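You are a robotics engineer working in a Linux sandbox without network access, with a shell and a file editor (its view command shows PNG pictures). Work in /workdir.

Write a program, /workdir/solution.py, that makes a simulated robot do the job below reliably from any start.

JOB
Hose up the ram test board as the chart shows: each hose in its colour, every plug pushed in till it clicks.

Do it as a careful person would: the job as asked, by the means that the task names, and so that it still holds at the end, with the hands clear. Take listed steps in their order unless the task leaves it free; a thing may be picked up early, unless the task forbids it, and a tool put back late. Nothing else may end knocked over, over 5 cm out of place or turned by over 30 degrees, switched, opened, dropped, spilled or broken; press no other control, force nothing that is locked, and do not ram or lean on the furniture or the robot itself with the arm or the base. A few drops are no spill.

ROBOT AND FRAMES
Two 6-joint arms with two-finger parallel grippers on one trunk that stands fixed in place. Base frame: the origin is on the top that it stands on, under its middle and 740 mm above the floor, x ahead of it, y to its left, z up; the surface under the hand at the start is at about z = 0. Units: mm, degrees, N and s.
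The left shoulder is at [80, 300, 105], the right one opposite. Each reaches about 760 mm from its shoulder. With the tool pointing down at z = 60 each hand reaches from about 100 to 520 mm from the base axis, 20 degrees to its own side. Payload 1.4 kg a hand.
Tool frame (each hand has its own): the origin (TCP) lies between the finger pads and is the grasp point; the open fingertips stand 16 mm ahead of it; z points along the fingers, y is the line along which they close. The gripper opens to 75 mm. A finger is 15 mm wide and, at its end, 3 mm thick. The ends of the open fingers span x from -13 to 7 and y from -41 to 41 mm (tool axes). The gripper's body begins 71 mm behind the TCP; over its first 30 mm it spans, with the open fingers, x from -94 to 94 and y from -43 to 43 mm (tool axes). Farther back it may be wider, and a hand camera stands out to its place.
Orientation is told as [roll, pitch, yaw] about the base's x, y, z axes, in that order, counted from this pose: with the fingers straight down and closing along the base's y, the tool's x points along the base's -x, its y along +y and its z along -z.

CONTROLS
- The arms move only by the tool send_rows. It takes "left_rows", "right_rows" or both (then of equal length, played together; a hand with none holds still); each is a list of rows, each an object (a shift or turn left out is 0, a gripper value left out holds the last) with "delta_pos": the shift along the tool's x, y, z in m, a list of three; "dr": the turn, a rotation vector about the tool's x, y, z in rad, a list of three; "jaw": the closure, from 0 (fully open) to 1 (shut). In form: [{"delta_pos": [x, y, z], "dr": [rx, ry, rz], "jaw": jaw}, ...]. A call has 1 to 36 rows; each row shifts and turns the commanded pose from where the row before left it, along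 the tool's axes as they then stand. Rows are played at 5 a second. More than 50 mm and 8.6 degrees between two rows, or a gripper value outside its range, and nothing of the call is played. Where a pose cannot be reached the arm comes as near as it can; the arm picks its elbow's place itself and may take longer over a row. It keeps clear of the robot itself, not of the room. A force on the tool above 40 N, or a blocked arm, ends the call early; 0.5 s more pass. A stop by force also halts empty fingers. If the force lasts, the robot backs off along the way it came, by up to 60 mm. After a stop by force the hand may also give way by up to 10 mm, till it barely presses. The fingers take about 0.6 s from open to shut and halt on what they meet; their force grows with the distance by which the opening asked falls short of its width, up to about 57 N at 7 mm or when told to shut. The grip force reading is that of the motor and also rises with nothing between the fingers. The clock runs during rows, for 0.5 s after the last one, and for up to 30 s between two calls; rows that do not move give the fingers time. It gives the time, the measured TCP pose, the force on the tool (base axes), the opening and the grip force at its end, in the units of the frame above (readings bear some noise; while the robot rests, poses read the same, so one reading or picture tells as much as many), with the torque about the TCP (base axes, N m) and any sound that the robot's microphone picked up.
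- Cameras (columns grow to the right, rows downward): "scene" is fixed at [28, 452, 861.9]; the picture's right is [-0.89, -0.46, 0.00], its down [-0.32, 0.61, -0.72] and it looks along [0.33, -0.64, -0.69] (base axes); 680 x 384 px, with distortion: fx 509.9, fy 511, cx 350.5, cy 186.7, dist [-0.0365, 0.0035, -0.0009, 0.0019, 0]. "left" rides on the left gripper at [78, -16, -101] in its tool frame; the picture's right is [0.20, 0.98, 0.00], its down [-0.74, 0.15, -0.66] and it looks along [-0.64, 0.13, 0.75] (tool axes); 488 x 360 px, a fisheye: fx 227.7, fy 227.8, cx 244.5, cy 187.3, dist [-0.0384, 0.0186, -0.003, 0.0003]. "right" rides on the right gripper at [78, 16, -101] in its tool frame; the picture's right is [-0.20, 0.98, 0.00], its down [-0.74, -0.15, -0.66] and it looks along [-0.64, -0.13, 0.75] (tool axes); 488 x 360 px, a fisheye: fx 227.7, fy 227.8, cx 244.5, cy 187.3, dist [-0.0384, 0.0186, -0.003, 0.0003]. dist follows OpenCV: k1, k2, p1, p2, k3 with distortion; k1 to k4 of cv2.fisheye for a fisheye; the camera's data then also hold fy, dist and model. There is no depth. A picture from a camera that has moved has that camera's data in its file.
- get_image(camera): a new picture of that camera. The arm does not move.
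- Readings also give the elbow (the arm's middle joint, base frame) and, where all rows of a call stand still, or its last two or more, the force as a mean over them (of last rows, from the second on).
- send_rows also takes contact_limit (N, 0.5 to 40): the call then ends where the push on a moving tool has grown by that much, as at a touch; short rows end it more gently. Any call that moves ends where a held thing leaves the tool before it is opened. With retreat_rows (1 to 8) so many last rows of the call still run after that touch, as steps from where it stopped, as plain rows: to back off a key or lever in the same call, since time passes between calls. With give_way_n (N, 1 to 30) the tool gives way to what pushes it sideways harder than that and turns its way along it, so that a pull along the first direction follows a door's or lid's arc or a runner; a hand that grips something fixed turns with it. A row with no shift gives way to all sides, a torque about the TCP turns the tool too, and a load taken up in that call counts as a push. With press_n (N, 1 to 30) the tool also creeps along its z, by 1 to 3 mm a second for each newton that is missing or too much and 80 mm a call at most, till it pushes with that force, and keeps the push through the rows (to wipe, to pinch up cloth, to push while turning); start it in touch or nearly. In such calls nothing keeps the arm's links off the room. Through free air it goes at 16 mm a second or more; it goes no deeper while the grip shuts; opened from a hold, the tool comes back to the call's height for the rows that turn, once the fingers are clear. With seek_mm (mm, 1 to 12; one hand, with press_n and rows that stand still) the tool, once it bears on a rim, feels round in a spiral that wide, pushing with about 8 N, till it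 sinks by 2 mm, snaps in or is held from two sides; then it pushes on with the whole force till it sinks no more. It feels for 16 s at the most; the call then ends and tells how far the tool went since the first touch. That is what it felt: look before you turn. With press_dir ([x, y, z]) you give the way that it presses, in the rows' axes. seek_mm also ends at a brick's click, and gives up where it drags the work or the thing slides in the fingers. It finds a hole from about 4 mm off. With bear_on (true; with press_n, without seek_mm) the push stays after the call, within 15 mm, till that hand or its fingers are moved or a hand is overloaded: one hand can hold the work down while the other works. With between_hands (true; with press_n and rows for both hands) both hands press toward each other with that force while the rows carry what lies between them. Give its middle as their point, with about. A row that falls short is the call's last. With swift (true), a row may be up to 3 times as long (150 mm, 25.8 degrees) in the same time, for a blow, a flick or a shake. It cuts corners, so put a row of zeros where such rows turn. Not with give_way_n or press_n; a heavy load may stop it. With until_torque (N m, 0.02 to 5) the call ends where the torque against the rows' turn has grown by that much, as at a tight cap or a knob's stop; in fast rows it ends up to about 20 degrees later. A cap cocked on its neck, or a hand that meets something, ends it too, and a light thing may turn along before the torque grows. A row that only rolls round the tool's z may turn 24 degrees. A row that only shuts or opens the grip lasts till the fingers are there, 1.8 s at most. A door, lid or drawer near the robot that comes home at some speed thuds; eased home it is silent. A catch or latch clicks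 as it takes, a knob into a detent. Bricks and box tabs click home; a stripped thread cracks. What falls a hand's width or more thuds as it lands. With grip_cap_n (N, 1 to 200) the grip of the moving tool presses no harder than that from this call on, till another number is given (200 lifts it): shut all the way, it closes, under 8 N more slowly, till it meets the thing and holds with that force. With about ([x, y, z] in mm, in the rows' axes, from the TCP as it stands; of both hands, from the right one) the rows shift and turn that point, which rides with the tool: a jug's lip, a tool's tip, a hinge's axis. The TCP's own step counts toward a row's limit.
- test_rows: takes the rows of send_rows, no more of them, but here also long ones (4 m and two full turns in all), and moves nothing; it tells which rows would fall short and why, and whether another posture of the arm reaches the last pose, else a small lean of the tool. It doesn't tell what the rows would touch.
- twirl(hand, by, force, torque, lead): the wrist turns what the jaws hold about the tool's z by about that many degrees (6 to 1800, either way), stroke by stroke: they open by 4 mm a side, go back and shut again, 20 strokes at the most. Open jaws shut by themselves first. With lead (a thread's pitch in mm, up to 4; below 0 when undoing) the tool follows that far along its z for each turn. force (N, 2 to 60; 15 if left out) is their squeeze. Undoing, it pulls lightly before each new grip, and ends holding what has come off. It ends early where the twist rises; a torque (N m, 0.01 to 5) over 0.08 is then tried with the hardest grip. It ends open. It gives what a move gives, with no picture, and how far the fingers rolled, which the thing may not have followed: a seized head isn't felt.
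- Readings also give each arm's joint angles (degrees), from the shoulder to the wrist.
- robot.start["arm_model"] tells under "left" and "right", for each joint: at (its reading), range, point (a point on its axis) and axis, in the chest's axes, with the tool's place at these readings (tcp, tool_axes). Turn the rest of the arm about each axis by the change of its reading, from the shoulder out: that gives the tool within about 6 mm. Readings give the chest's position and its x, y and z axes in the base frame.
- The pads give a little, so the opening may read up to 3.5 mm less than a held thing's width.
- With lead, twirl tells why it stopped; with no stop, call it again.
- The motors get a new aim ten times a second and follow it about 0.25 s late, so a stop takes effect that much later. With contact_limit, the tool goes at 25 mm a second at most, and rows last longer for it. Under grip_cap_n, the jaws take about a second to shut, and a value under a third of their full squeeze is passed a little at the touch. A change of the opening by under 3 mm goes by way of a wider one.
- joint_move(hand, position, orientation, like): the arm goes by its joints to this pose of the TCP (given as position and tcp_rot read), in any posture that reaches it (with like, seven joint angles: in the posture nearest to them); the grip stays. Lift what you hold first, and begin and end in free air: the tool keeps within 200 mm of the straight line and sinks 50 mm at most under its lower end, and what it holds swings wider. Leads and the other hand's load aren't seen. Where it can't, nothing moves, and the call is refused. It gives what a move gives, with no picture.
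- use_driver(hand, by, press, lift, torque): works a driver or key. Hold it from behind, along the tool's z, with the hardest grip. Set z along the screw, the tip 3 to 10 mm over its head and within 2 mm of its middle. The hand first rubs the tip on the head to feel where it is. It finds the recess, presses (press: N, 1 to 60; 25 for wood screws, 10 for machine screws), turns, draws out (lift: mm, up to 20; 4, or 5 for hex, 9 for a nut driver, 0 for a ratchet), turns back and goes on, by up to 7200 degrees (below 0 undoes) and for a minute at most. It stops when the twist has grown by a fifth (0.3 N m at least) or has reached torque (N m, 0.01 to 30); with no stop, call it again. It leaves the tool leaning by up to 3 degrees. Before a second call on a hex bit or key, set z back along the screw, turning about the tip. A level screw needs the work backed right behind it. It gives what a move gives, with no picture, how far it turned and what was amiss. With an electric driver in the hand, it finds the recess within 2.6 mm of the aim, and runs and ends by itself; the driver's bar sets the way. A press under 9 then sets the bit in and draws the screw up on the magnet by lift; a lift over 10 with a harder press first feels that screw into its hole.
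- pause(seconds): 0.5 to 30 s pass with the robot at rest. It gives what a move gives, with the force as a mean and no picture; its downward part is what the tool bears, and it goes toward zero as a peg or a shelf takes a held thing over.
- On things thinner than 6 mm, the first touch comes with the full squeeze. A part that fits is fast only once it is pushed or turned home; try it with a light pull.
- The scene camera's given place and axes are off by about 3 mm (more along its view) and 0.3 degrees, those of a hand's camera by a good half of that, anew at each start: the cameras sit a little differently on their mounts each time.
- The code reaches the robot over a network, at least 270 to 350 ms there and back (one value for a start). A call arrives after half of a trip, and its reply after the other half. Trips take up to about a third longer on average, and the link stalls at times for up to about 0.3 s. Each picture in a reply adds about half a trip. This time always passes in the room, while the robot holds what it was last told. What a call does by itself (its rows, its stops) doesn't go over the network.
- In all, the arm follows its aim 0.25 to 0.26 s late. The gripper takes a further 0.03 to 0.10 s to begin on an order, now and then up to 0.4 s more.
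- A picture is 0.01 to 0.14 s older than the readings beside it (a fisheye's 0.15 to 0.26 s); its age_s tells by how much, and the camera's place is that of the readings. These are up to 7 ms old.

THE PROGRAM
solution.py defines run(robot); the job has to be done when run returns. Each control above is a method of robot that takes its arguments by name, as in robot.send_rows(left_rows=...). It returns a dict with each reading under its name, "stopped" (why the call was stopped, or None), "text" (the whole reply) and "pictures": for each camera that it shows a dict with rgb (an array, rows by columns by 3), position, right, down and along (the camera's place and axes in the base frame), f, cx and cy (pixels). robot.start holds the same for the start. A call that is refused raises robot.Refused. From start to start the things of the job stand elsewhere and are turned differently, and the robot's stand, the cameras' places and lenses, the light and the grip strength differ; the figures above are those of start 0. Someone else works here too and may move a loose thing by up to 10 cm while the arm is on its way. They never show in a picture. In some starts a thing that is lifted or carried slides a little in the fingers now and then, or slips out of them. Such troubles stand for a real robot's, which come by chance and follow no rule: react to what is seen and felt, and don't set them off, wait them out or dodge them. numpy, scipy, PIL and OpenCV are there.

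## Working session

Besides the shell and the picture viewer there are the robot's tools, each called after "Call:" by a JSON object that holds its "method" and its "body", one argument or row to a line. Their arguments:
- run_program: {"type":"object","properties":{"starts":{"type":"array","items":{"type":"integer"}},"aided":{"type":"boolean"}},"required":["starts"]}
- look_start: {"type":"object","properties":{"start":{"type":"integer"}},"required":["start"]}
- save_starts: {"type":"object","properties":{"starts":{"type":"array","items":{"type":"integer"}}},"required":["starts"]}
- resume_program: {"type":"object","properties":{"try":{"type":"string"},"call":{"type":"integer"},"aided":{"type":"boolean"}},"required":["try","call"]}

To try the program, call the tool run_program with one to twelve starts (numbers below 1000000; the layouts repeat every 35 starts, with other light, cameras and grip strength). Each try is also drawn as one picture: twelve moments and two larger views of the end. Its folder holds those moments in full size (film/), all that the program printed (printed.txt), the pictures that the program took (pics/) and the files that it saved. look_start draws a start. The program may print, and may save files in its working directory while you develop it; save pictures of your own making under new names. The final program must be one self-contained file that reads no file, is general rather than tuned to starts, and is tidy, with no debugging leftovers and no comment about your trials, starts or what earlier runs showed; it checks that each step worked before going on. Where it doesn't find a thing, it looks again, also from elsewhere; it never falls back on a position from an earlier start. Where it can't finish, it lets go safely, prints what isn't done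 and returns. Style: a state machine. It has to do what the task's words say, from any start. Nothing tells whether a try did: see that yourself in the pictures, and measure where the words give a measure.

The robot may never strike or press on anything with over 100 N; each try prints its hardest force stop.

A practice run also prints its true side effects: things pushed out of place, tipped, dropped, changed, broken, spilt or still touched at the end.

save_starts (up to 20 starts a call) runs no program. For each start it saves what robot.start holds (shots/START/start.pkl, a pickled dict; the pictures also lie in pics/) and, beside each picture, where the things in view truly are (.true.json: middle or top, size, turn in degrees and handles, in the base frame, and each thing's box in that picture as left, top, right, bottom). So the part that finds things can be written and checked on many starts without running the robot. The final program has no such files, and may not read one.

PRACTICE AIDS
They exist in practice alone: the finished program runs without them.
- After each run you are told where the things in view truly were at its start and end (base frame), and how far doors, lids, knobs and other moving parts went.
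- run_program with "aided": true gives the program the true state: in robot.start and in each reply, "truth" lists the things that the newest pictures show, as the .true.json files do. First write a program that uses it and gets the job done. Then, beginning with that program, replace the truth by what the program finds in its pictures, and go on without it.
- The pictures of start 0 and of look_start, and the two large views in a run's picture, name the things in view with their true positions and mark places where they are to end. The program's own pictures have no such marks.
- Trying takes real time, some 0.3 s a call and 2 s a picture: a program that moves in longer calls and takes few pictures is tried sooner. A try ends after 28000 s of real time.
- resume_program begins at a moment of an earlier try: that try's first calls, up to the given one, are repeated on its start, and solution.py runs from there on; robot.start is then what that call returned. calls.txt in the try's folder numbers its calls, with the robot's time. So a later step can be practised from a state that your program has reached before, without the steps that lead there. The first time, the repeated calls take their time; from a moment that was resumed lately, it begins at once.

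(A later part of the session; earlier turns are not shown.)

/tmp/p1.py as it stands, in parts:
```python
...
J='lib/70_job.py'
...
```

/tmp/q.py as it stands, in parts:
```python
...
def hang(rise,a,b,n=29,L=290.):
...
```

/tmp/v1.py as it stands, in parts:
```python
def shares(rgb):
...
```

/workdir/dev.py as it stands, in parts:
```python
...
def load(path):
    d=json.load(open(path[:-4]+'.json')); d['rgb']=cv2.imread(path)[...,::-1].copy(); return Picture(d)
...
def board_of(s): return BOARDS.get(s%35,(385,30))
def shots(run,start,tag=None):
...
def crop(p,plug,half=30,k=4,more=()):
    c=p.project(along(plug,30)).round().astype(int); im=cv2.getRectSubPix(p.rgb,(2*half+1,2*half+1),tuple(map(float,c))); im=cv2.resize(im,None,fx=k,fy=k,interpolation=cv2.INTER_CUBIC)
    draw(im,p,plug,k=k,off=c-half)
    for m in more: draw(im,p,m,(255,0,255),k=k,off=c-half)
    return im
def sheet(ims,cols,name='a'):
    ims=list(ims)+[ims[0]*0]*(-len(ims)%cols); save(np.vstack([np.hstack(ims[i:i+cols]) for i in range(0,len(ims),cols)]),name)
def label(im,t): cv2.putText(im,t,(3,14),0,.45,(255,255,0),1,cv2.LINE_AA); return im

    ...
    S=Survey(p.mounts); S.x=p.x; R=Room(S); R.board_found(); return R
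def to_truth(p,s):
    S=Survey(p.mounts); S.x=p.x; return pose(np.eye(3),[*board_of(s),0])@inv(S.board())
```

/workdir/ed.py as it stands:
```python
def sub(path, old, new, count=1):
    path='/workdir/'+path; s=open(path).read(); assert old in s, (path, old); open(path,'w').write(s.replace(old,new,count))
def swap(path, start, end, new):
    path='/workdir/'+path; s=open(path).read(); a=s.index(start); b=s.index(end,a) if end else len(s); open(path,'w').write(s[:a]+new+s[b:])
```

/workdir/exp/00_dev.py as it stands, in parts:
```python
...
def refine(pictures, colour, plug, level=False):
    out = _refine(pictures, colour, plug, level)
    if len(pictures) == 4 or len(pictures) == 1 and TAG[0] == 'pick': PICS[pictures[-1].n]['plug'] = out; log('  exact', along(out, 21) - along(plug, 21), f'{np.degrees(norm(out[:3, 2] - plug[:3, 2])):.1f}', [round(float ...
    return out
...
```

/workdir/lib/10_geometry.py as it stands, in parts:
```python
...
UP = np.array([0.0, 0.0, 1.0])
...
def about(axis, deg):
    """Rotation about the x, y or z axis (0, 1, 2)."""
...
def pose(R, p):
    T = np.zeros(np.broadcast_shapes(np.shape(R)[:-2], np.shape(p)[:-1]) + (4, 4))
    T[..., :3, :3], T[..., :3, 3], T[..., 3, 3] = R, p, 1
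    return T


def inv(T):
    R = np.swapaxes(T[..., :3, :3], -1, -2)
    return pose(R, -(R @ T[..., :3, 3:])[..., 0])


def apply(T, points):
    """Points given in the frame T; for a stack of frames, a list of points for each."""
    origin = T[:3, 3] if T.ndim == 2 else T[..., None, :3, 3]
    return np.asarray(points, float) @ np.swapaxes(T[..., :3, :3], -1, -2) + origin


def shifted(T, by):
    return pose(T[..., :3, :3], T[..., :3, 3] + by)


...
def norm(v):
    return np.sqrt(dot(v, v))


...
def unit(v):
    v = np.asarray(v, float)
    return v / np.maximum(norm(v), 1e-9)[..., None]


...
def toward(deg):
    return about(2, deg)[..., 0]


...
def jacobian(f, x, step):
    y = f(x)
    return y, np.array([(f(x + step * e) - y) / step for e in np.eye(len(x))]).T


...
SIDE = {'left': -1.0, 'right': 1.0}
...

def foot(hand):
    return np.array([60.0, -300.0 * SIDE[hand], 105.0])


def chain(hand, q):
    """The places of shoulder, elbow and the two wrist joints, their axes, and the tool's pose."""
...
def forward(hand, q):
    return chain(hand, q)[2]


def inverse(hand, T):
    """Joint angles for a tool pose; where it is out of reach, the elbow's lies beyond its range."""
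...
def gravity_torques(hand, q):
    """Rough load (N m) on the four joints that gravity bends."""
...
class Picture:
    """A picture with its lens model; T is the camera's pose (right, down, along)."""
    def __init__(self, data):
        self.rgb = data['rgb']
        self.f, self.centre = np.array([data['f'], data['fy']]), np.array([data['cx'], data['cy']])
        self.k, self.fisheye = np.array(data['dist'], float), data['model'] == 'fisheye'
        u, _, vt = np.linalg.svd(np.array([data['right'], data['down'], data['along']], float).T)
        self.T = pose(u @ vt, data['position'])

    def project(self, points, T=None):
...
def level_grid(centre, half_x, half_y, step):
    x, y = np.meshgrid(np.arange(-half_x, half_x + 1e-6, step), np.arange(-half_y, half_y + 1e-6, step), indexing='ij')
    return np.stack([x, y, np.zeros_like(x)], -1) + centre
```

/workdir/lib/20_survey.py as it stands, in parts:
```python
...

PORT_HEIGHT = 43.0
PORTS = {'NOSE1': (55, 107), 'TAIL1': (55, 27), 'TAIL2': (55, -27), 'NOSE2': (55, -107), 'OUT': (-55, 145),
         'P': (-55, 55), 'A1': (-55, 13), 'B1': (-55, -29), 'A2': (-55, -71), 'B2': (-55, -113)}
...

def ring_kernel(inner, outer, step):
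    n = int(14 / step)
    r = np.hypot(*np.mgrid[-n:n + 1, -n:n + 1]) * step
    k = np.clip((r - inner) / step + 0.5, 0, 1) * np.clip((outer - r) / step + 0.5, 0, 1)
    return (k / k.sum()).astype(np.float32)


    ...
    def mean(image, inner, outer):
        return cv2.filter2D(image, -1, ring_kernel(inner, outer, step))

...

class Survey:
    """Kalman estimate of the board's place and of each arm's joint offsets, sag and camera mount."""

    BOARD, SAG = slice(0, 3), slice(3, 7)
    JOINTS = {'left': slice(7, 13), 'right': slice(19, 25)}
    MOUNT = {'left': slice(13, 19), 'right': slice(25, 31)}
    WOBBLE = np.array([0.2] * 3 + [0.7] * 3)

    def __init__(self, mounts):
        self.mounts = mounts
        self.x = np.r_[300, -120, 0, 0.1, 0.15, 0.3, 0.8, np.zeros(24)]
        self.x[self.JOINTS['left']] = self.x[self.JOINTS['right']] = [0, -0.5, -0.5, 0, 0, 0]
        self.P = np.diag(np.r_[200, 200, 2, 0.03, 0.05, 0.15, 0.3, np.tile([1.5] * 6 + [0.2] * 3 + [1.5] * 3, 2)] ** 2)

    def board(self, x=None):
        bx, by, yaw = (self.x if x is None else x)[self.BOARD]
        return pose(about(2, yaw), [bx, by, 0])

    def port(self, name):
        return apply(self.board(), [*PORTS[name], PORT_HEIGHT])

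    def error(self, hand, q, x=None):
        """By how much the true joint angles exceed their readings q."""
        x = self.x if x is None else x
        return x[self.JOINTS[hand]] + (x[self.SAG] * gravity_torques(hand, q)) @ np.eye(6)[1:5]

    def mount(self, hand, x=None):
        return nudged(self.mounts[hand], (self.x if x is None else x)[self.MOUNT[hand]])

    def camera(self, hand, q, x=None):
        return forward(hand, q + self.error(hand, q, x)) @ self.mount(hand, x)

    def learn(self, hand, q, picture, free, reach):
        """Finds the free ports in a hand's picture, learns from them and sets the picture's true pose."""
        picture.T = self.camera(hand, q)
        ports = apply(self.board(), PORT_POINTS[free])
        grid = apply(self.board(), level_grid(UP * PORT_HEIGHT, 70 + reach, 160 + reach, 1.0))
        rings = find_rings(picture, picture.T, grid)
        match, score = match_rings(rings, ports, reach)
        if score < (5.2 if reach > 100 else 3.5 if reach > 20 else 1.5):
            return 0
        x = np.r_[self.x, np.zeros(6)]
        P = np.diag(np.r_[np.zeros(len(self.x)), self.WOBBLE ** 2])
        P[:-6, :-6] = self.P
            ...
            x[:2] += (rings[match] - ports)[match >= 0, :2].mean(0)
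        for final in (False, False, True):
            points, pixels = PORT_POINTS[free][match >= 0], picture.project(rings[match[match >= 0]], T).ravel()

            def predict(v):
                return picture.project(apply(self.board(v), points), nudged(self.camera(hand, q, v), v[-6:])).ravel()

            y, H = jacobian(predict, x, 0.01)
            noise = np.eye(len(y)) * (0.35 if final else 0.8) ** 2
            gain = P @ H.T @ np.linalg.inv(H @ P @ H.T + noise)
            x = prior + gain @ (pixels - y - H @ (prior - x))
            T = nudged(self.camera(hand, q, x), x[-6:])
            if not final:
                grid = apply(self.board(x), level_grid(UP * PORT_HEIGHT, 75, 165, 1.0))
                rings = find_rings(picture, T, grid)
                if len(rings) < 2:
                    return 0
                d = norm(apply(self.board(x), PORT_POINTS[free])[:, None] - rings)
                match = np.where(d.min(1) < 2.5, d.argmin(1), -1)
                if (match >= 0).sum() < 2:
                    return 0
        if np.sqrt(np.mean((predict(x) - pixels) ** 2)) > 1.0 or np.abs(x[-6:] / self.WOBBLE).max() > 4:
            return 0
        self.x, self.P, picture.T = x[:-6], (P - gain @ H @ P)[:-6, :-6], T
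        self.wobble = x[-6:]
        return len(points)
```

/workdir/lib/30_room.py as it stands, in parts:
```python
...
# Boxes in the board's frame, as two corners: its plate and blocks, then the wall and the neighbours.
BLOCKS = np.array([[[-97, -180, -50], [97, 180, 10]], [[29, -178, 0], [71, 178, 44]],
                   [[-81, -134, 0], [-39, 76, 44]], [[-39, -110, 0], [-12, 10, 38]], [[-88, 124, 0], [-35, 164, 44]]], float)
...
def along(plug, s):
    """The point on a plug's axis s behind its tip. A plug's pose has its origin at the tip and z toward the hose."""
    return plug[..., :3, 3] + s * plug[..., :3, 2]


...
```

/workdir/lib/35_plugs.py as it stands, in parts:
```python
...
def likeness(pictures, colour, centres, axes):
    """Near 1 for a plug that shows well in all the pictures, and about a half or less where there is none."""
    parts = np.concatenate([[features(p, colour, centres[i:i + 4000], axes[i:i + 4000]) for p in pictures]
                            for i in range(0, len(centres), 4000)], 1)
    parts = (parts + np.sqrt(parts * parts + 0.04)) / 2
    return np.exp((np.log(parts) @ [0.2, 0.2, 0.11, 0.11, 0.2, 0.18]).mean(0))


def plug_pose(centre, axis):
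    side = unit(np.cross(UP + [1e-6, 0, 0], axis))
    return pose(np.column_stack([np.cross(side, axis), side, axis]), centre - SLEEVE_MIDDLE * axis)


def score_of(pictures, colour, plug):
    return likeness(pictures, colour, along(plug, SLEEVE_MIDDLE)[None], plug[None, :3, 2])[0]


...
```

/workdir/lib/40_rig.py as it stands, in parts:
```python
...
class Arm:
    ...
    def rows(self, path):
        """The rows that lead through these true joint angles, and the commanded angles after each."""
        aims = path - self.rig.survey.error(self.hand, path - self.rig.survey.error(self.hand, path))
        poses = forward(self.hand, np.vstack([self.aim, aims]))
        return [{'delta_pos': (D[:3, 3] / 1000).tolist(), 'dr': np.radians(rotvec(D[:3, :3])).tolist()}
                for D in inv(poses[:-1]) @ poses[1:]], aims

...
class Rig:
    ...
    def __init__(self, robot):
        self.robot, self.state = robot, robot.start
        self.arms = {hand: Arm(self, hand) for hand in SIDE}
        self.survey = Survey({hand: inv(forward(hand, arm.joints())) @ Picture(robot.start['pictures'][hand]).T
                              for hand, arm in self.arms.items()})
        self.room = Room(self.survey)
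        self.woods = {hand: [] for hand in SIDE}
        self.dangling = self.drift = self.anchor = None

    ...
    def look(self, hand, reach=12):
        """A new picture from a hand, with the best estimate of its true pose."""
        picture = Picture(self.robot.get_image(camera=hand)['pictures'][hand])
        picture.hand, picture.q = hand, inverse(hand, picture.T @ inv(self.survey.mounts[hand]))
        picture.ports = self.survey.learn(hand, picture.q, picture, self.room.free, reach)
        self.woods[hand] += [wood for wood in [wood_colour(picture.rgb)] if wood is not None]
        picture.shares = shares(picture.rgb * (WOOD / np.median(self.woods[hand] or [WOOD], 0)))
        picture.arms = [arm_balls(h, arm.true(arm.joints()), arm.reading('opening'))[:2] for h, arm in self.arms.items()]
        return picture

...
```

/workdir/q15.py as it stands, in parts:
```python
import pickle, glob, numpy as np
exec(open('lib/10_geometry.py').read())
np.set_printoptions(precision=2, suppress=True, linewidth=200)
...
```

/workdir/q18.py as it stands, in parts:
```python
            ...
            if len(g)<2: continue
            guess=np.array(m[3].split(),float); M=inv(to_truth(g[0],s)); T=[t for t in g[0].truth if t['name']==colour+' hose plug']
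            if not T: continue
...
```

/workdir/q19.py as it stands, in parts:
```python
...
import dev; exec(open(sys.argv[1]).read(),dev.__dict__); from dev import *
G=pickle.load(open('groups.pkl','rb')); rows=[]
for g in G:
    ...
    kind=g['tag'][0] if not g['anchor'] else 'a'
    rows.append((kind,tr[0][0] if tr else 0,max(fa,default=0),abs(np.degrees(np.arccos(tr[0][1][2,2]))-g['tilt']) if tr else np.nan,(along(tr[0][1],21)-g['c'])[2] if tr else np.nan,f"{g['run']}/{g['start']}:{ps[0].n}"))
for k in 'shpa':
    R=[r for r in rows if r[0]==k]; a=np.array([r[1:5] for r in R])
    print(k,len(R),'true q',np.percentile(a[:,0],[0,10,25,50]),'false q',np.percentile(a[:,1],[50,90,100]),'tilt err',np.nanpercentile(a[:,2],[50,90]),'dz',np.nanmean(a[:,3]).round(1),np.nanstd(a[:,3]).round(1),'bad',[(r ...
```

```bash
cd /workdir; python3 - <<'E'
from dev import *
import re
np.set_printoptions(precision=1)
F={**pickle.load(open('/tmp/fit0.pkl','rb')),**pickle.load(open('/tmp/fit1.pkl','rb'))}; R=[]
for s,x in F.items():
    st=pickle.load(open(f'shots/{s%35}/start.pkl','rb'))
    for h,j,t in(('left',slice(7,13),slice(31,34)),('right',slice(19,25),slice(34,37))):
        q=np.delete(st[h+'_joint angles'],2); S=Survey({}); S.x=x[:31]
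        a=x[t]+(forward(h,q+x[j])-forward(h,q))[:3,3]; b=x[t]+(forward(h,q+S.error(h,q))-forward(h,q))[:3,3]
        R.append(np.r_[a@about(2,SIDE[h]*q[0]),b@about(2,SIDE[h]*q[0])]); 
        if abs(q[0])>5: print(s,h,q.round(),x[t],R[-1])
print(np.mean(R,0),np.std(R,0))
E
```

```text
35 right [-62.  22.  80.  78.  90. -62.] [-3.3 -2.   1.2] [ 7.1 -2.9  3.4  5.  -2.8 -1.2]
42 right [12. 25. 74. 82. 90. 12.] [-9.   2.7  1. ] [ 0.8  1.4  1.6 -2.6  1.4 -6.1]
44 left [-31.   8. 104.  69.  90. -31.] [26.2  1.5 -2.7] [ -1.  -14.9   4.4  -4.3 -14.9   0.6]
39 right [-50.   4. 101.  75.  91. -50.] [-10.2  -0.2   3.9] [ 5.8 -6.8  2.   3.8 -6.6 -1. ]
41 right [-62.  22.  80.  78.  90. -62.] [7.  5.3 0.2] [-3.2 10.   2.2 -6.3 10.2 -3.9]
43 right [-62.  22.  80.  78.  91. -62.] [ 0.2 -3.1  0.4] [ 5.8  1.6 -0.7  3.3  1.8 -6.7]
51 right [-62.  22.  80.  78.  91. -61.] [17.1 -3.7 -0.2] [ 3.  16.7 -1.8  0.8 16.9 -6.4]
[ 3.   0.1  2.4  0.5  0.1 -2.7] [3.5 5.4 1.6 3.4 5.4 2.1]
```

```bash
cd /workdir; python3 - <<'E'
from dev import *
np.set_printoptions(precision=1)
F={**pickle.load(open('/tmp/fit0.pkl','rb')),**pickle.load(open('/tmp/fit1.pkl','rb'))}; R=[]
q=np.array([0,25.3,75.7,79.7,90,0])
for s,x in F.items():
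    for h,j,t in(('left',slice(7,13),slice(31,34)),('right',slice(19,25),slice(34,37))):
        S=Survey({}); S.x=x[:31]
        a=x[t]+(forward(h,q+x[j])-forward(h,q))[:3,3]; b=x[t]+(forward(h,q+S.error(h,q))-forward(h,q))[:3,3]
        R.append(np.r_[a,b])
R=np.array(R); print(np.c_[R[::2],R[1::2]]); print(np.mean(R[::2],0),np.std(R[::2],0),np.mean(R[1::2],0),np.std(R[1::2],0))
E
```

```text
[[ 0.8  0.8  4.  -1.1  0.8 -0.1  3.2 -1.3  3.2  1.2 -1.3 -1.2]
 [ 3.7 -0.2  2.9  1.2 -0.1 -2.3  3.7  1.1  3.3  1.2  1.1 -1.9]
 [-0.9 -1.8  2.4 -4.5 -1.8 -5.3 -0.1 -0.3  2.  -3.8 -0.3 -5.8]
 [ 2.5 -1.   5.4  0.1 -1.   0.3  2.6  0.2  4.5 -0.1  0.2 -1.5]
 [ 1.3  0.4  1.7 -0.4  0.4 -2.3  1.9 -0.3  1.9  0.3 -0.3 -1.8]
 [-0.2 -0.5  1.2 -1.5 -0.5 -2.9  2.   0.8  2.3  0.7  0.8 -1.4]
 [ 0.8 -0.4  1.  -1.  -0.4 -2.6  1.7  0.6  0.4 -0.1  0.6 -3.5]
 [ 0.7  4.2  5.6 -2.2  4.2 -0.1  3.4  5.4  3.8  0.5  5.4 -1.9]
 [ 1.4  0.3  3.6 -1.   0.3 -2.2  3.5 -0.1  0.8  1.1 -0.1 -4.8]
 [ 2.4 -0.2  3.7 -0.1 -0.2 -0.9  3.9 -1.1  3.5  1.3 -1.1 -1.3]
 [ 7.2 -2.2  2.7  5.1 -2.3 -2.   5.8 -2.2  1.4  3.8 -2.2 -2.9]
 [10.  -1.5  0.5  6.2 -1.5 -6.9 12.3 -2.9  2.3  8.5 -2.9 -4.6]]
[ 2.5 -0.2  2.9  0.1 -0.2 -2.3] [3.  1.6 1.6 2.8 1.6 2. ] [ 3.7 -0.   2.4  1.2 -0.  -2.7] [2.9 2.  1.2 2.7 2.  1.5]
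```

```bash
cd /workdir; cp -r lib /tmp/lib_013; python3 - <<'E'
from ed import *
sub('lib/10_geometry.py', '''

def foot(hand):
    return np.array([60.0, -300.0 * SIDE[hand], 105.0])
''', '''DRAWN_FOOT = {hand: np.array([60.0, -300.0 * side, 105.0]) for hand, side in SIDE.items()}
FOOT = dict(DRAWN_FOOT)  # where each arm truly stands, as far as the survey knows
''')
import re
for f in ('lib/10_geometry.py','lib/30_room.py','lib/70_job.py'):
    s=open(f).read(); open(f,'w').write(re.sub(r'foot\((hand|other)\)', r'FOOT[\1]', s))
sub('lib/10_geometry.py', "np.array([data['cx'], data['cy']])", "np.array([data['cx'], data['cy']]) - 0.5")
swap('lib/20_survey.py', "PORT_HEIGHT = 43.0", "\n\ndef ring_kernel", '''PORTS = {'NOSE1': (55, 107, 41), 'TAIL1': (55, 27, 41), 'TAIL2': (55, -27, 41), 'NOSE2': (55, -107, 41), 'OUT': (-55, 145, 43),
         'P': (-55, 55, 43), 'A1': (-55, 13, 43), 'B1': (-55, -29, 43), 'A2': (-55, -71, 43), 'B2': (-55, -113, 43)}
PORT_POINTS = np.array(list(PORTS.values()), float)
PORT_HEIGHT = PORT_POINTS[:, 2].mean()
''')
swap('lib/20_survey.py', "class Survey:", "    def board(self", '''class Survey:
    """Kalman estimate of the board's place, the joints' sag, and each arm's joint offsets, camera mount and foot."""

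    BOARD, SAG = slice(0, 3), slice(3, 7)
    JOINTS = {'left': slice(7, 13), 'right': slice(22, 28)}
    MOUNT = {'left': slice(13, 19), 'right': slice(28, 34)}
    SHIFT = {'left': slice(19, 22), 'right': slice(34, 37)}
    WOBBLE = np.array([0.14] * 3 + [0.5] * 3)
    HOME = np.array([0.0, 25.0, 76.0, 80.0, 90.0, 0.0])

    def __init__(self, mounts):
        self.mounts = mounts
        arm = np.r_[0, 0.2, -0.7, np.zeros(9), 2, 0, 2.7]
        doubt = np.r_[0.5, 0.4, 0.5, 3.0, 2.0, 3.0, [0.15] * 3, [1.3] * 3, [1.5] * 3]
        self.x = np.r_[300, -120, 0, 0.06, 0.13, 0.2, 0.9, arm, arm]
        self.P = np.diag(np.r_[200, 200, 2, 0.02, 0.04, 0.1, 0.25, doubt, doubt] ** 2)

''')
sub('lib/20_survey.py', "apply(self.board(), [*PORTS[name], PORT_HEIGHT])", "apply(self.board(), PORTS[name])")
sub('lib/20_survey.py', '''    def camera(self, hand, q, x=None):
        return forward(hand, q + self.error(hand, q, x)) @ self.mount(hand, x)
''', '''    def foot(self, hand, x):
        """An arm is mounted so that its joints' offsets turn the tool at its home pose, but hardly shift it."""
        read, true = forward(hand, self.HOME + np.outer([0, 1], x[self.JOINTS[hand]]))[:, :3, 3]
        return DRAWN_FOOT[hand] + read - true + x[self.SHIFT[hand]]

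    def camera(self, hand, q, x):
        return shifted(forward(hand, q + self.error(hand, q, x)), self.foot(hand, x) - FOOT[hand]) @ self.mount(hand, x)
''')
sub('lib/20_survey.py', "picture.T = self.camera(hand, q)\n", "picture.T = self.camera(hand, q, self.x)\n")
sub('lib/20_survey.py', "(0.35 if final else 0.8)", "(0.3 if final else 0.8)")
sub('lib/20_survey.py', "d = norm(apply(self.board(x), PORT_POINTS[free])[:, None] - rings)", "d = norm((apply(self.board(x), PORT_POINTS[free])[:, None] - rings)[..., :2])")
sub('lib/20_survey.py', "np.where(d.min(1) < 2.5,", "np.where(d.min(1) < 3,")
sub('lib/20_survey.py', "        self.wobble = x[-6:]\n", "        FOOT[hand] = self.foot(hand, self.x)\n        self.wobble = x[-6:]\n")
sub('lib/20_survey.py', "FOOT[hand] = self.foot(hand, self.x)", "FOOT.update({side: self.foot(side, self.x) for side in SIDE})")
sub('lib/40_rig.py', "        picture.hand, picture.q = hand, inverse(hand, picture.T @ inv(self.survey.mounts[hand]))\n",
 "        read = shifted(picture.T @ inv(self.survey.mounts[hand]), FOOT[hand] - DRAWN_FOOT[hand])\n        picture.hand, picture.q = hand, inverse(hand, read)\n")
sub('lib/40_rig.py', "        self.robot, self.state = robot, robot.start\n", "        self.robot, self.state = robot, robot.start\n        FOOT.update(DRAWN_FOOT)\n")
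sub('lib/30_room.py', "[[29, -178, 0], [71, 178, 44]]", "[[29, -178, 0], [71, 178, 42]]")
E
grep -n "foot" lib/*.py exp/00_dev.py | head; cat > q25.py <<'E'
from dev import *
# replay the survey on a run's pictures; compare with the true plugs
np.set_printoptions(precision=1); out={}
for d in sorted(glob.glob('runs/013_*')+glob.glob('runs/015_*'))[int(sys.argv[1])::2]:
    run,s=int(d[5:8]),int(d.split('start')[1]); FOOT.update(DRAWN_FOOT); ps=shots(run,s); S=Survey(ps[0].mounts); cnt={h:0 for h in SIDE}; W=[]; miss=0
    for p in ps:
        p.centre=p.centre-.5; old=p.ports
        reach=300 if p.tag=='find_board' else (60 if cnt[p.hand]<2 else 16) if p.tag=='calibrate' else 12
        p.ports=S.learn(p.hand,p.q,p,np.ones(10,bool),reach); cnt[p.hand]+=p.tag=='calibrate' and p.ports>0; miss+=int(old>0)-int(p.ports>0)
        if p.ports: W.append(S.wobble)
        out[run,s,p.n]=(p.T,S.x.copy(),p.ports)
    print(run,s,'board',S.x[:3],S.x[:2]-board_of(s),'miss',miss,'wob',np.std(W,0)*10,'max',np.abs(W/S.WOBBLE).max().round(1),'shift',S.x[19:22],S.x[34:37],'sig',np.sqrt(np.diag(S.P))[:3])
pickle.dump(out,open(f'/tmp/T{sys.argv[1]}.pkl','wb'))
E
export OMP_NUM_THREADS=1 OPENBLAS_NUM_THREADS=1; python3 q25.py 0 > /tmp/o0 & python3 q25.py 1 > /tmp/o1; wait; cat /tmp/o0 /tmp/o1 | sed 's/  */ /g'
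```

```text
lib/20_survey.py:55:    """Kalman estimate of the board's place, the joints' sag, and each arm's joint offsets, camera mount and foot."""
lib/20_survey.py:86:    def foot(self, hand, x):
lib/20_survey.py:92:        return shifted(forward(hand, q + self.error(hand, q, x)), self.foot(hand, x) - FOOT[hand]) @ self.mount(hand, x)
lib/20_survey.py:132:        FOOT.update({side: self.foot(side, self.x) for side in SIDE})
13 35 board [ 384.7 -269.5 -0.1] [-0.3 0.5] miss 1 wob [0.6 0.8 0.9 2.6 2.7 2.9] max 2.8 shift [1.4 0.5 3.7] [ 2.6 -0.4 1.9] sig [1.4 1.1 0.2]
13 40 board [383.6 29.4 0.1] [-1.4 -0.6] miss 0 wob [0.6 0.7 0.5 2.2 1.6 2.2] max 2.0 shift [ 1.6 -0.1 2.4] [2.4 0.1 2.8] sig [1.2 1.1 0.2]
13 42 board [ 232.5 -118.6 -0.1] [2.5 1.4] miss 0 wob [1.2 0.9 0.6 1.3 2.4 2.7] max 2.6 shift [ 2.5 -0.4 2.2] [1.5 0.4 2.5] sig [1.3 1.3 0.2]
13 44 board [385. 30.5 0. ] [-0. 0.5] miss 1 wob [0.4 0.5 0.4 1.6 1.5 1.5] max 1.0 shift [ 2.3 -0. 4.2] [1.7 0. 3.3] sig [1.3 1.1 0.2]
13 47 board [383.5 29.6 -0.1] [-1.5 -0.4] miss 0 wob [0.7 0.6 0.6 1.9 2. 1.7] max 1.3 shift [ 1.8 -0.1 2.7] [2.1 0.1 3.2] sig [1.3 1.1 0.2]
13 56 board [383.3 -70.2 -0.3] [ 0.3 -0.2] miss 0 wob [0.6 0.9 0.6 2. 1.6 2.3] max 2.0 shift [ 2.4 -0.2 2.4] [1.6 0.2 2.7] sig [1.3 1.1 0.2]
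15 44 board [384.8 30.5 0.1] [-0.2 0.5] miss 0 wob [0.4 0.5 0.3 1.5 1.3 1.6] max 1.0 shift [2.3 0. 3.7] [ 1.7 -0.1 2.9] sig [1.3 1.2 0.2]
13 39 board [383.7 -70.8 0. ] [ 0.7 -0.8] miss 1 wob [0.8 0.8 0.8 2.6 2.3 3.1] max 2.3 shift [ 1.7 -0.1 2.4] [2.3 0.1 2.2] sig [1.2 1.1 0.2]
13 41 board [ 384.3 -220.1 -0. ] [-0.7 -5.1] miss 1 wob [0.6 0.7 0.6 1.2 2. 1.3] max 2.0 shift [ 1.5 -0.6 4.2] [2.5 0.6 2.6] sig [1.4 1.1 0.2]
13 43 board [ 283.2 -169.3 -0.1] [-0.8 -0.3] miss -1 wob [0.5 0.4 0.5 1.6 1.1 1.4] max 1.0 shift [1.4 0.3 2.6] [ 2.6 -0.3 1.5] sig [1.3 1.2 0.2]
13 45 board [384.2 30.9 0. ] [-0.8 0.9] miss 0 wob [0.7 0.6 0.6 1.4 1.6 2.1] max 1.3 shift [2. 0.2 2.7] [ 2. -0.2 3.9] sig [1.3 1.1 0.2]
13 51 board [ 333. -119.9 0. ] [-5. 2.1] miss 1 wob [0.6 0.6 0.5 1.6 2.1 2.1] max 1.2 shift [ 2.4 -0. 2.7] [1.6 0. 1.9] sig [1.3 1.1 0.2]
13 64 board [232.4 -18.7 -0.1] [-9.6 3.3] miss -2 wob [0.6 0.5 0.7 1.6 2.1 1.5] max 1.5 shift [2.1 0.3 0.7] [ 1.9 -0.3 2.2] sig [1.2 1.2 0.2]
15 56 board [382.9 -70.3 -0.2] [-0.1 -0.3] miss 0 wob [0.5 0.6 0.5 1.6 1.8 1.4] max 1.5 shift [ 2.4 -0.6 2.5] [1.6 0.6 2.6] sig [1.3 1.1 0.2]
```

```bash
cd /workdir; python3 - <<'E'
from ed import *
sub('lib/20_survey.py', "np.zeros(9), 2, 0, 2.7]", "np.zeros(9), 3, 0, 2.7]")
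sub('dev.py', "def to_truth(p,s):\n    S=Survey(p.mounts); S.x=p.x; return pose(np.eye(3),[*board_of(s),0])@inv(S.board())", "def to_truth(p,s): return np.eye(4)")
import pickle,numpy as np
T={**pickle.load(open('/tmp/T0.pkl','rb')),**pickle.load(open('/tmp/T1.pkl','rb'))}; G=[g for g in pickle.load(open('groups.pkl','rb')) if g['run']>12]
for g in G:
    for d in g['pics']: d['T'],d['x'],_=T[g['run'],g['start'],d['n']]; d['centre']=d['centre']-.5
    g['c']=min([np.array(t['centre']) for t in g['pics'][0]['truth'] if t['name']==g['colour']+' hose plug'],key=lambda c:np.linalg.norm(c-g['c']))
pickle.dump(G,open('groups2.pkl','wb'))
sub('q19.py',"groups.pkl","groups2.pkl"); sub('q19.py',"rows=[]","rows=[]; E={k:[] for k in 'shpa'}")
sub('q19.py',"    rows.append(","    E[kind]+=[along(tr[0][1],21)-g['c']] if tr else []\n    rows.append(")
sub('q19.py',"'dz',np.nanmean(a[:,3]).round(1),np.nanstd(a[:,3]).round(1)","'err',np.mean(E[k],0),np.std(E[k],0),np.abs(E[k]).max().round(1)")
E
export OMP_NUM_THREADS=1 OPENBLAS_NUM_THREADS=1; python3 q19.py /tmp/35_old.py > /tmp/o0 & python3 q19.py /tmp/v1.py > /tmp/o1; wait; cat /tmp/o0; echo; cat /tmp/o1
```

```text
s 34 true q [0.   0.   0.52 0.62] false q [0.45 0.54 0.58] tilt err [ 1.29 10.31] err [0.41 0.48 0.65] [2.11 3.04 2.36] 9.7 bad [('13/42:59', 0.0, 0.43), ('13/44:117', 0.45, 0.0), ('13/44:128', 0.0, 0.58), ('13/44:146', 0.0, 0.41), ('13/47:61', 0.0, 0.46), ('13/47:72', 0.56, 0.51), ('13/47:159', 0.0, 0.51), ('13/56:158', 0.44, 0.33), ('13/56:169', 0.0, 0.55), ('13/64:67', 0.51, 0.5)]
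h 22 true q [0.5  0.6  0.66 0.74] false q [0.43 0.54 0.55] tilt err [0.81 6.4 ] err [-0.01  0.54  1.52] [1.31 2.4  2.39] 9.2 bad [('13/45:80', 0.5, 0.44)]
p 19 true q [0.71 0.79 0.85 0.89] false q [0.   0.42 0.47] tilt err [1.74 3.16] err [-1.93 -0.16  0.34] [1.42 1.05 3.1 ] 5.5 bad []
a 9 true q [0.   0.41 0.54 0.74] false q [0.38 0.5  0.54] tilt err [1.99 9.05] err [-1.17 -0.01  1.12] [1.38 2.62 3.27] 8.9 bad [('13/35:184', 0.0, 0.4), ('13/41:177', 0.51, 0.49)]

s 34 true q [0.   0.   0.68 0.81] false q [0.63 0.7  0.73] tilt err [1.48 5.59] err [0.51 0.33 0.95] [2.19 2.84 2.32] 9.2 bad [('13/42:59', 0.0, 0.0), ('13/44:128', 0.0, 0.73), ('13/44:146', 0.0, 0.62), ('13/44:168', 0.7, 0.67), ('13/47:61', 0.7, 0.66), ('13/47:92', 0.68, 0.65), ('13/47:159', 0.0, 0.69), ('13/47:182', 0.0, 0.7), ('13/56:169', 0.0, 0.6)]
h 22 true q [0.   0.79 0.89 0.91] false q [0.5  0.76 0.79] tilt err [1.35 3.61] err [-0.13  0.39  1.31] [1.33 1.92 1.8 ] 5.4 bad [('13/45:80', 0.0, 0.74), ('13/47:99', 0.78, 0.76)]
p 19 true q [0.73 0.78 0.84 0.89] false q [0.35 0.51 0.55] tilt err [1.58 6.8 ] err [-1.64 -0.08  0.24] [1.6  1.03 2.91] 5.5 bad []
a 9 true q [0.   0.43 0.64 0.78] false q [0.38 0.56 0.67] tilt err [ 2.93 26.8 ] err [-0.89  0.5   1.94] [2.11 3.08 3.4 ] 9.7 bad [('13/35:184', 0.0, 0.53)]
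```

```bash
cd /workdir; cat > q26.py <<'E'
import dev,sys; exec(open(sys.argv[1]).read(),dev.__dict__)
from dev import *
G=pickle.load(open('groups2.pkl','rb')); ims=[]
for g in G:
    if f"{g['start']}:{g['pics'][0]['n']}" in sys.argv[2:]:
        ps=[]
        for d in g['pics'][:2]:
            p=Picture.__new__(Picture); p.__dict__.update(d); p.shares=shares(p.rgb*p.gain); ps.append(p)
        t=plug_pose(g['c']+10*UP,unit([.01,0,1])); j=refine(ps,g['colour'],t)
        print(g['start'],ps[0].n,[round(float(score_of([p],g['colour'],j)),2) for p in ps],along(j,21)-g['c'],g['c'],[p.q.round().tolist() for p in ps],[p.ports for p in ps])
        for p in ps: ims.append(label(crop(p,j,24,4,[t]),f"{g['start']}:{p.n}"))
sheet(ims,8)
E
python3 q26.py /tmp/v1.py 42:59 44:128 44:146 47:159 47:182 56:169 56:158 56:133 45:80 44:168 47:61 47:92
```

```text
42 59 [0.86, 0.88] [-1.84  0.45  3.7 ] [ 48. -17.  76.] [[71.0, -41.0, 114.0, 75.0, 69.0, -42.0], [117.0, -39.0, 113.0, 81.0, 118.0, 64.0]] [5, 5]
44 128 [0.15, 0.79] [ 5.04 -5.36 -0.84] [137.   8. 162.] [[42.0, -57.0, 108.0, 74.0, 59.0, 16.0], [47.0, -28.0, 99.0, 82.0, 61.0, -69.0]] [0, 0]
44 146 [0.71, 0.35] [ 1.75 -4.82 -8.07] [148. -23.  83.] [[73.0, -52.0, 111.0, 83.0, 102.0, 37.0], [15.0, -16.0, 108.0, 77.0, 50.0, -57.0]] [0, 0]
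44 168 [0.87, 0.61] [2.23 1.33 0.16] [ 315. -156.   97.] [[65.0, -25.0, 108.0, 83.0, 132.0, 72.0], [25.0, -30.0, 97.0, 80.0, 91.0, -36.0]] [3, 0]
45 80 [0.75, 0.68] [-2.   -8.81  6.02] [240. -49.  85.] [[28.0, -38.0, 123.0, 48.0, 53.0, -61.0], [42.0, -46.0, 126.0, 52.0, 90.0, 23.0]] [4, 2]
47 61 [0.69, 0.7] [ 0.84 -4.4   0.28] [100. -10.  63.] [[76.0, -48.0, 108.0, 75.0, 87.0, -30.0], [116.0, -31.0, 110.0, 70.0, 120.0, 67.0]] [0, 0]
47 92 [0.54, 0.85] [-2.46 -0.86 -1.17] [314.  63. 131.] [[42.0, -52.0, 130.0, 61.0, 77.0, -53.0], [79.0, -44.0, 114.0, 78.0, 115.0, 61.0]] [2, 0]
47 159 [0.39, 0.32] [-5.67 -4.12 -2.97] [199.  61.  87.] [[63.0, -52.0, 121.0, 62.0, 77.0, 35.0], [34.0, 5.0, 97.0, 84.0, 54.0, -59.0]] [0, 6]
47 182 [0.58, 0.43] [-3.94 -8.26 -2.72] [232.  32.  92.] [[44.0, -22.0, 100.0, 80.0, 67.0, -6.0], [35.0, -12.0, 107.0, 78.0, 46.0, -92.0]] [0, 3]
56 133 [0.73, 0.61] [2.63 8.87 5.44] [ 88. -31. 133.] [[112.0, -40.0, 100.0, 78.0, 119.0, 52.0], [56.0, -26.0, 100.0, 85.0, 57.0, -69.0]] [0, 2]
56 158 [0.39, 0.74] [ 2.35  0.87 -0.79] [119.  -2.  81.] [[76.0, -50.0, 114.0, 75.0, 92.0, 23.0], [57.0, -36.0, 121.0, 78.0, 69.0, -82.0]] [0, 2]
56 169 [0.4, 0.73] [ 9.1  19.04  4.59] [ 96. -17. 113.] [[90.0, -44.0, 102.0, 81.0, 95.0, 7.0], [44.0, -26.0, 114.0, 72.0, 41.0, -75.0]] [0, 2]
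```

View /workdir/view/a.png

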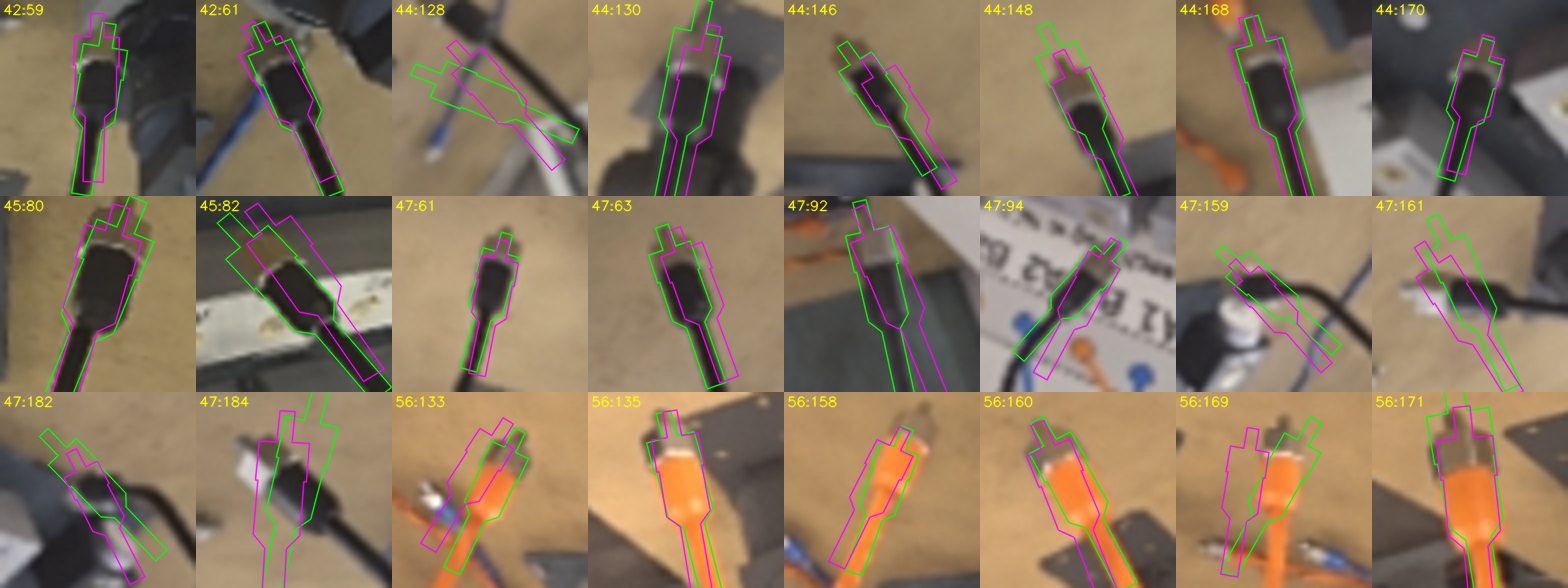

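```bash
cd /workdir; cat > q27.py <<'E'
import dev,sys; exec(open('/tmp/v1.py').read(),dev.__dict__)
from dev import *
T={**pickle.load(open('/tmp/T0.pkl','rb')),**pickle.load(open('/tmp/T1.pkl','rb'))}; out=[]
for d in sorted(glob.glob('runs/013_*')+glob.glob('runs/015_*'))[int(sys.argv[1])::2]:
    run,s=int(d[5:8]),int(d.split('start')[1]); ps=shots(run,s); S=Survey(ps[0].mounts); S.x=T[run,s,ps[-1].n][1]
    for p in ps:
        if p.tag in('find_board',): continue
        p.centre=p.centre-.5; p.T=S.camera(p.hand,p.q,S.x)
        for t in p.truth:
            if not t['name'].endswith('hose plug') or 12<t['tilt']<80: continue
            c=np.array(t['centre']); dist=norm(c-p.T[:3,3]); uv=p.project(c)
            if dist>370 or norm(uv-p.centre)>215 or uv[1]<15 or uv[1]>200 or (t['tilt']<=12 and c[2]>200): continue
            axes=np.array([UP]) if t['tilt']<=12 else toward(t['yaw']+np.array([90,-90]))
            ray=unit(c-p.T[:3,3]); u=unit(np.cross(ray,p.T[:3,1])); v=np.cross(ray,u); best=(0,)
            if abs(ray@axes[0])>.85: continue
            for ax in axes:
                o=np.zeros(3)
                for half,step in((18,1.5),(1.5,.3)):
                    g=level_grid([0,0,0],half,half,step).reshape(-1,3); pts=o+g[:,:1]*u+g[:,1:2]*v; sc=likeness([p],t['name'].split()[0],c+10*ax+pts,np.tile(ax,(len(pts),1))); o=pts[sc.argmax()]
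                if sc.max()>best[0]: best=(sc.max(),o)
            if best[0]>.72:
                x=S.x; f=lambda dq:p.project(c,S.camera(p.hand,p.q+dq,x)); y,J=jacobian(f,np.zeros(6),.01)
                out.append(dict(run=run,s=s,n=p.n,hand=p.hand,q=p.q,tau=gravity_torques(p.hand,p.q),r=p.project(c+best[1])-y,J=J,dist=dist,score=best[0],hang=t['tilt']<=12,tag=p.tag))
pickle.dump(out,open(f'/tmp/R{sys.argv[1]}.pkl','wb')); print(len(out))
E
export OMP_NUM_THREADS=1 OPENBLAS_NUM_THREADS=1; python3 q27.py 0 & python3 q27.py 1; wait; cat > q28.py <<'E'
from dev import *
R=pickle.load(open('/tmp/R0.pkl','rb'))+pickle.load(open('/tmp/R1.pkl','rb'))
tau=np.array([r['tau'] for r in R]); r=np.array([x['r'] for x in R]); J=np.array([x['J'] for x in R])
for j,edges in((0,[-5,-2,-1,-.5,0,.5,1,1.5,2,3,5,8,15]),(2,[-1,-.2,0,.2,.4,.7,1,2]),(3,[-1,-.3,-.15,0,.15,.3,1])):
    for a,b in zip(edges,edges[1:]):
        m=(tau[:,j]>a)&(tau[:,j]<=b)
        if m.sum():
            Jj=J[m][:,:,j+1]; e=(Jj*r[m]).sum(1)/(Jj*Jj).sum(1); print('joint',j+2,a,b,m.sum(),'rms px',np.sqrt((r[m]**2).sum(1)).mean().round(1),'dq',np.percentile(e,[10,50,90]))
E
python3 q28.py
```

```text
264
276
joint 2 -5 -2 7 rms px 4.5 dq [-4.04  0.06  0.62]
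joint 2 -2 -1 24 rms px 3.1 dq [-1.28 -0.44  0.31]
joint 2 -1 -0.5 7 rms px 1.1 dq [-0.43 -0.07  0.65]
joint 2 -0.5 0 9 rms px 2.8 dq [-0.03  0.36  1.42]
joint 2 0 0.5 9 rms px 1.8 dq [0.16 0.33 0.97]
joint 2 0.5 1 14 rms px 1.9 dq [-0.29  0.52  0.79]
joint 2 1 1.5 16 rms px 2.9 dq [-0.34  0.51  0.91]
joint 2 1.5 2 22 rms px 2.8 dq [-1.43  0.27  1.05]
joint 2 2 3 59 rms px 2.6 dq [-1.73 -0.22  0.85]
joint 2 3 5 113 rms px 2.7 dq [-2.29 -0.6   0.52]
joint 2 5 8 137 rms px 2.6 dq [-1.81 -0.3   0.94]
joint 2 8 15 123 rms px 2.5 dq [-0.98 -0.2   1.06]
joint 4 -1 -0.2 44 rms px 3.2 dq [-0.7  -0.49 -0.12]
joint 4 -0.2 0 58 rms px 2.6 dq [-0.63 -0.36  0.02]
joint 4 0 0.2 115 rms px 2.8 dq [-0.77 -0.36 -0.03]
joint 4 0.2 0.4 107 rms px 2.2 dq [-0.52 -0.14  0.17]
joint 4 0.4 0.7 93 rms px 2.6 dq [-0.74 -0.17  0.27]
joint 4 0.7 1 57 rms px 2.5 dq [-0.46  0.04  0.38]
joint 4 1 2 66 rms px 2.9 dq [-0.76  0.03  0.45]
joint 5 -1 -0.3 11 rms px 2.5 dq [-0.78 -0.37 -0.07]
joint 5 -0.3 -0.15 48 rms px 2.6 dq [-0.6   0.    0.49]
joint 5 -0.15 0 132 rms px 2.9 dq [-0.5   0.1   0.68]
joint 5 0 0.15 137 rms px 2.6 dq [-0.42  0.13  0.58]
joint 5 0.15 0.3 166 rms px 2.5 dq [-0.5   0.06  0.55]
joint 5 0.3 1 46 rms px 2.6 dq [-0.18  0.36  0.64]
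```

```bash
cd /workdir; python3 - <<'E'
from ed import *
sub('q27.py',"best=(sc.max(),o)","best=(sc.max(),o,ax)")
sub('q27.py',"tag=p.tag))","tag=p.tag,ax=best[2],Jw=jacobian(p.project,c,.01)[1],c=c,uv=uv-p.centre,colour=t['name'].split()[0],R=p.T[:3,:3],board=S.x[:2]))")
E
export OMP_NUM_THREADS=1 OPENBLAS_NUM_THREADS=1; python3 q27.py 0 & python3 q27.py 1; wait; cat > q28.py <<'E'
from dev import *
R=pickle.load(open('/tmp/R0.pkl','rb'))+pickle.load(open('/tmp/R1.pkl','rb'))
g=lambda k:np.array([x[k] for x in R]); tau,r,J,Jw,ax,uv,hang=g('tau'),g('r'),g('J'),g('Jw'),g('ax'),g('uv'),g('hang')
Ja=(Jw@ax[...,None])[...,0]; F={}
F['along lie']=Ja*~hang[:,None]; F['along hang']=Ja*hang[:,None]; F['x']=Jw[...,0]; F['y']=Jw[...,1]; F['z']=Jw[...,2]; F['radial%']=uv/100
def fit(F):
    A=np.stack(list(F.values()),-1); w=np.ones(len(r))
    for _ in range(8):
        c=np.linalg.lstsq((A*w[:,None,None]).reshape(-1,len(F)),(r*w[:,None]).ravel(),rcond=None)[0]; e=norm(r-A@c); w=1/np.sqrt(1+(e/1.2)**2)
    print('err',np.percentile(e,[50,75,90,97]),{k:round(float(v),2) for k,v in zip(F,c)}); return r-A@c
print(np.percentile(norm(r),[50,75,90,97])); fit(F)
for j in range(4): F[f'c{j+2}']=J[...,j+1]; F[f't{j+2}']=J[...,j+1]*tau[:,j:j+1]
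fit(F)
for j in (0,2,3): F[f's{j+2}']=J[...,j+1]*np.tanh(tau[:,j:j+1]/[.3,1,.05,.05][j])
e=fit(F)
for i in np.argsort(-norm(e))[:14]: x=R[i]; print(x['run'],x['s'],x['n'],x['hand'],x['tag'],x['colour'],x['q'].round(),x['tau'],e[i],round(x['score'],2))
E
python3 q28.py
```

```text
264
276
[2.34 3.36 4.66 6.04]
err [1.82 2.78 3.76 5.52] {'along lie': 0.88, 'along hang': 2.23, 'x': -2.13, 'y': -0.06, 'z': -0.31, 'radial%': 0.01}
err [1.49 2.3  3.25 5.07] {'along lie': 0.82, 'along hang': 1.35, 'x': -2.15, 'y': -0.09, 'z': 3.38, 'radial%': 0.03, 'c2': -1.6, 't2': 0.06, 'c3': -0.09, 't3': 0.1, 'c4': -0.1, 't4': 0.1, 'c5': -0.04, 't5': 0.14}
err [1.5  2.29 3.25 4.9 ] {'along lie': 0.81, 'along hang': 1.57, 'x': -2.14, 'y': -0.1, 'z': 3.27, 'radial%': 0.03, 'c2': -1.7, 't2': 0.05, 'c3': 0.26, 't3': 0.03, 'c4': -0.11, 't4': 0.16, 'c5': -0.04, 't5': 0.0, 's2': 0.22, 's4': 0.03, 's5': 0.02}
13 44 152 right show orange [ 91. -58. 121.  75. 110.  56.] [-2.22  4.93  1.1  -0.12] [-12.39   0.03] 0.72
13 44 152 right show black [ 91. -58. 121.  75. 110.  56.] [-2.22  4.93  1.1  -0.12] [-11.01  -0.49] 0.76
13 56 158 left show blue [ 76. -50. 114.  75.  92.  23.] [-1.5   4.97  1.07 -0.01] [9.52 4.71] 0.81
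13 64 109 left hand_over black [-23. -34. 139.  32.  64.  15.] [1.39 6.16 1.09 0.18] [ 7.71 -5.42] 0.93
13 64 113 left hand_over black [-28. -24. 144.  38.  34. -67.] [1.95 5.44 0.55 0.41] [-0.32 -9.22] 0.98
13 44 146 right show blue [ 73. -52. 111.  83. 102.  37.] [-1.95  4.64  1.   -0.07] [-7.84 -1.2 ] 0.74
13 56 142 left hand_over orange [ 89. -25. 107.  78. 124.  78.] [ 1.73  5.26  0.55 -0.27] [2.11 7.56] 0.82
13 44 146 right show black [ 73. -52. 111.  83. 102.  37.] [-1.95  4.64  1.   -0.07] [-6.52 -3.18] 0.78
13 64 111 left hand_over black [ -7.  11.  88.  75.  57. -73.] [6.84 5.2  0.14 0.27] [-0.08 -6.8 ] 0.82
13 64 170 left pick orange [ 76.  18. 102.  34.  67.  -1.] [8.21 5.55 0.68 0.2 ] [-6.43  0.34] 0.83
13 56 65 right hand_over black [ 77. -26. 111.  41. 115.  34.] [ 2.42  6.11  1.32 -0.13] [-1.77  5.79] 0.93
13 64 113 left hand_over blue [-28. -24. 144.  38.  34. -67.] [1.95 5.44 0.55 0.41] [ 0.21 -5.95] 0.73
13 56 67 right hand_over black [ 83. -18. 113.  46. 124.  35.] [ 3.44  6.    0.98 -0.23] [-3.84  4.47] 1.02
13 42 47 left pick black [ 22. -19. 139.  48.  46. -53.] [2.47 5.17 0.3  0.36] [ 2.62 -5.  ] 0.86
```

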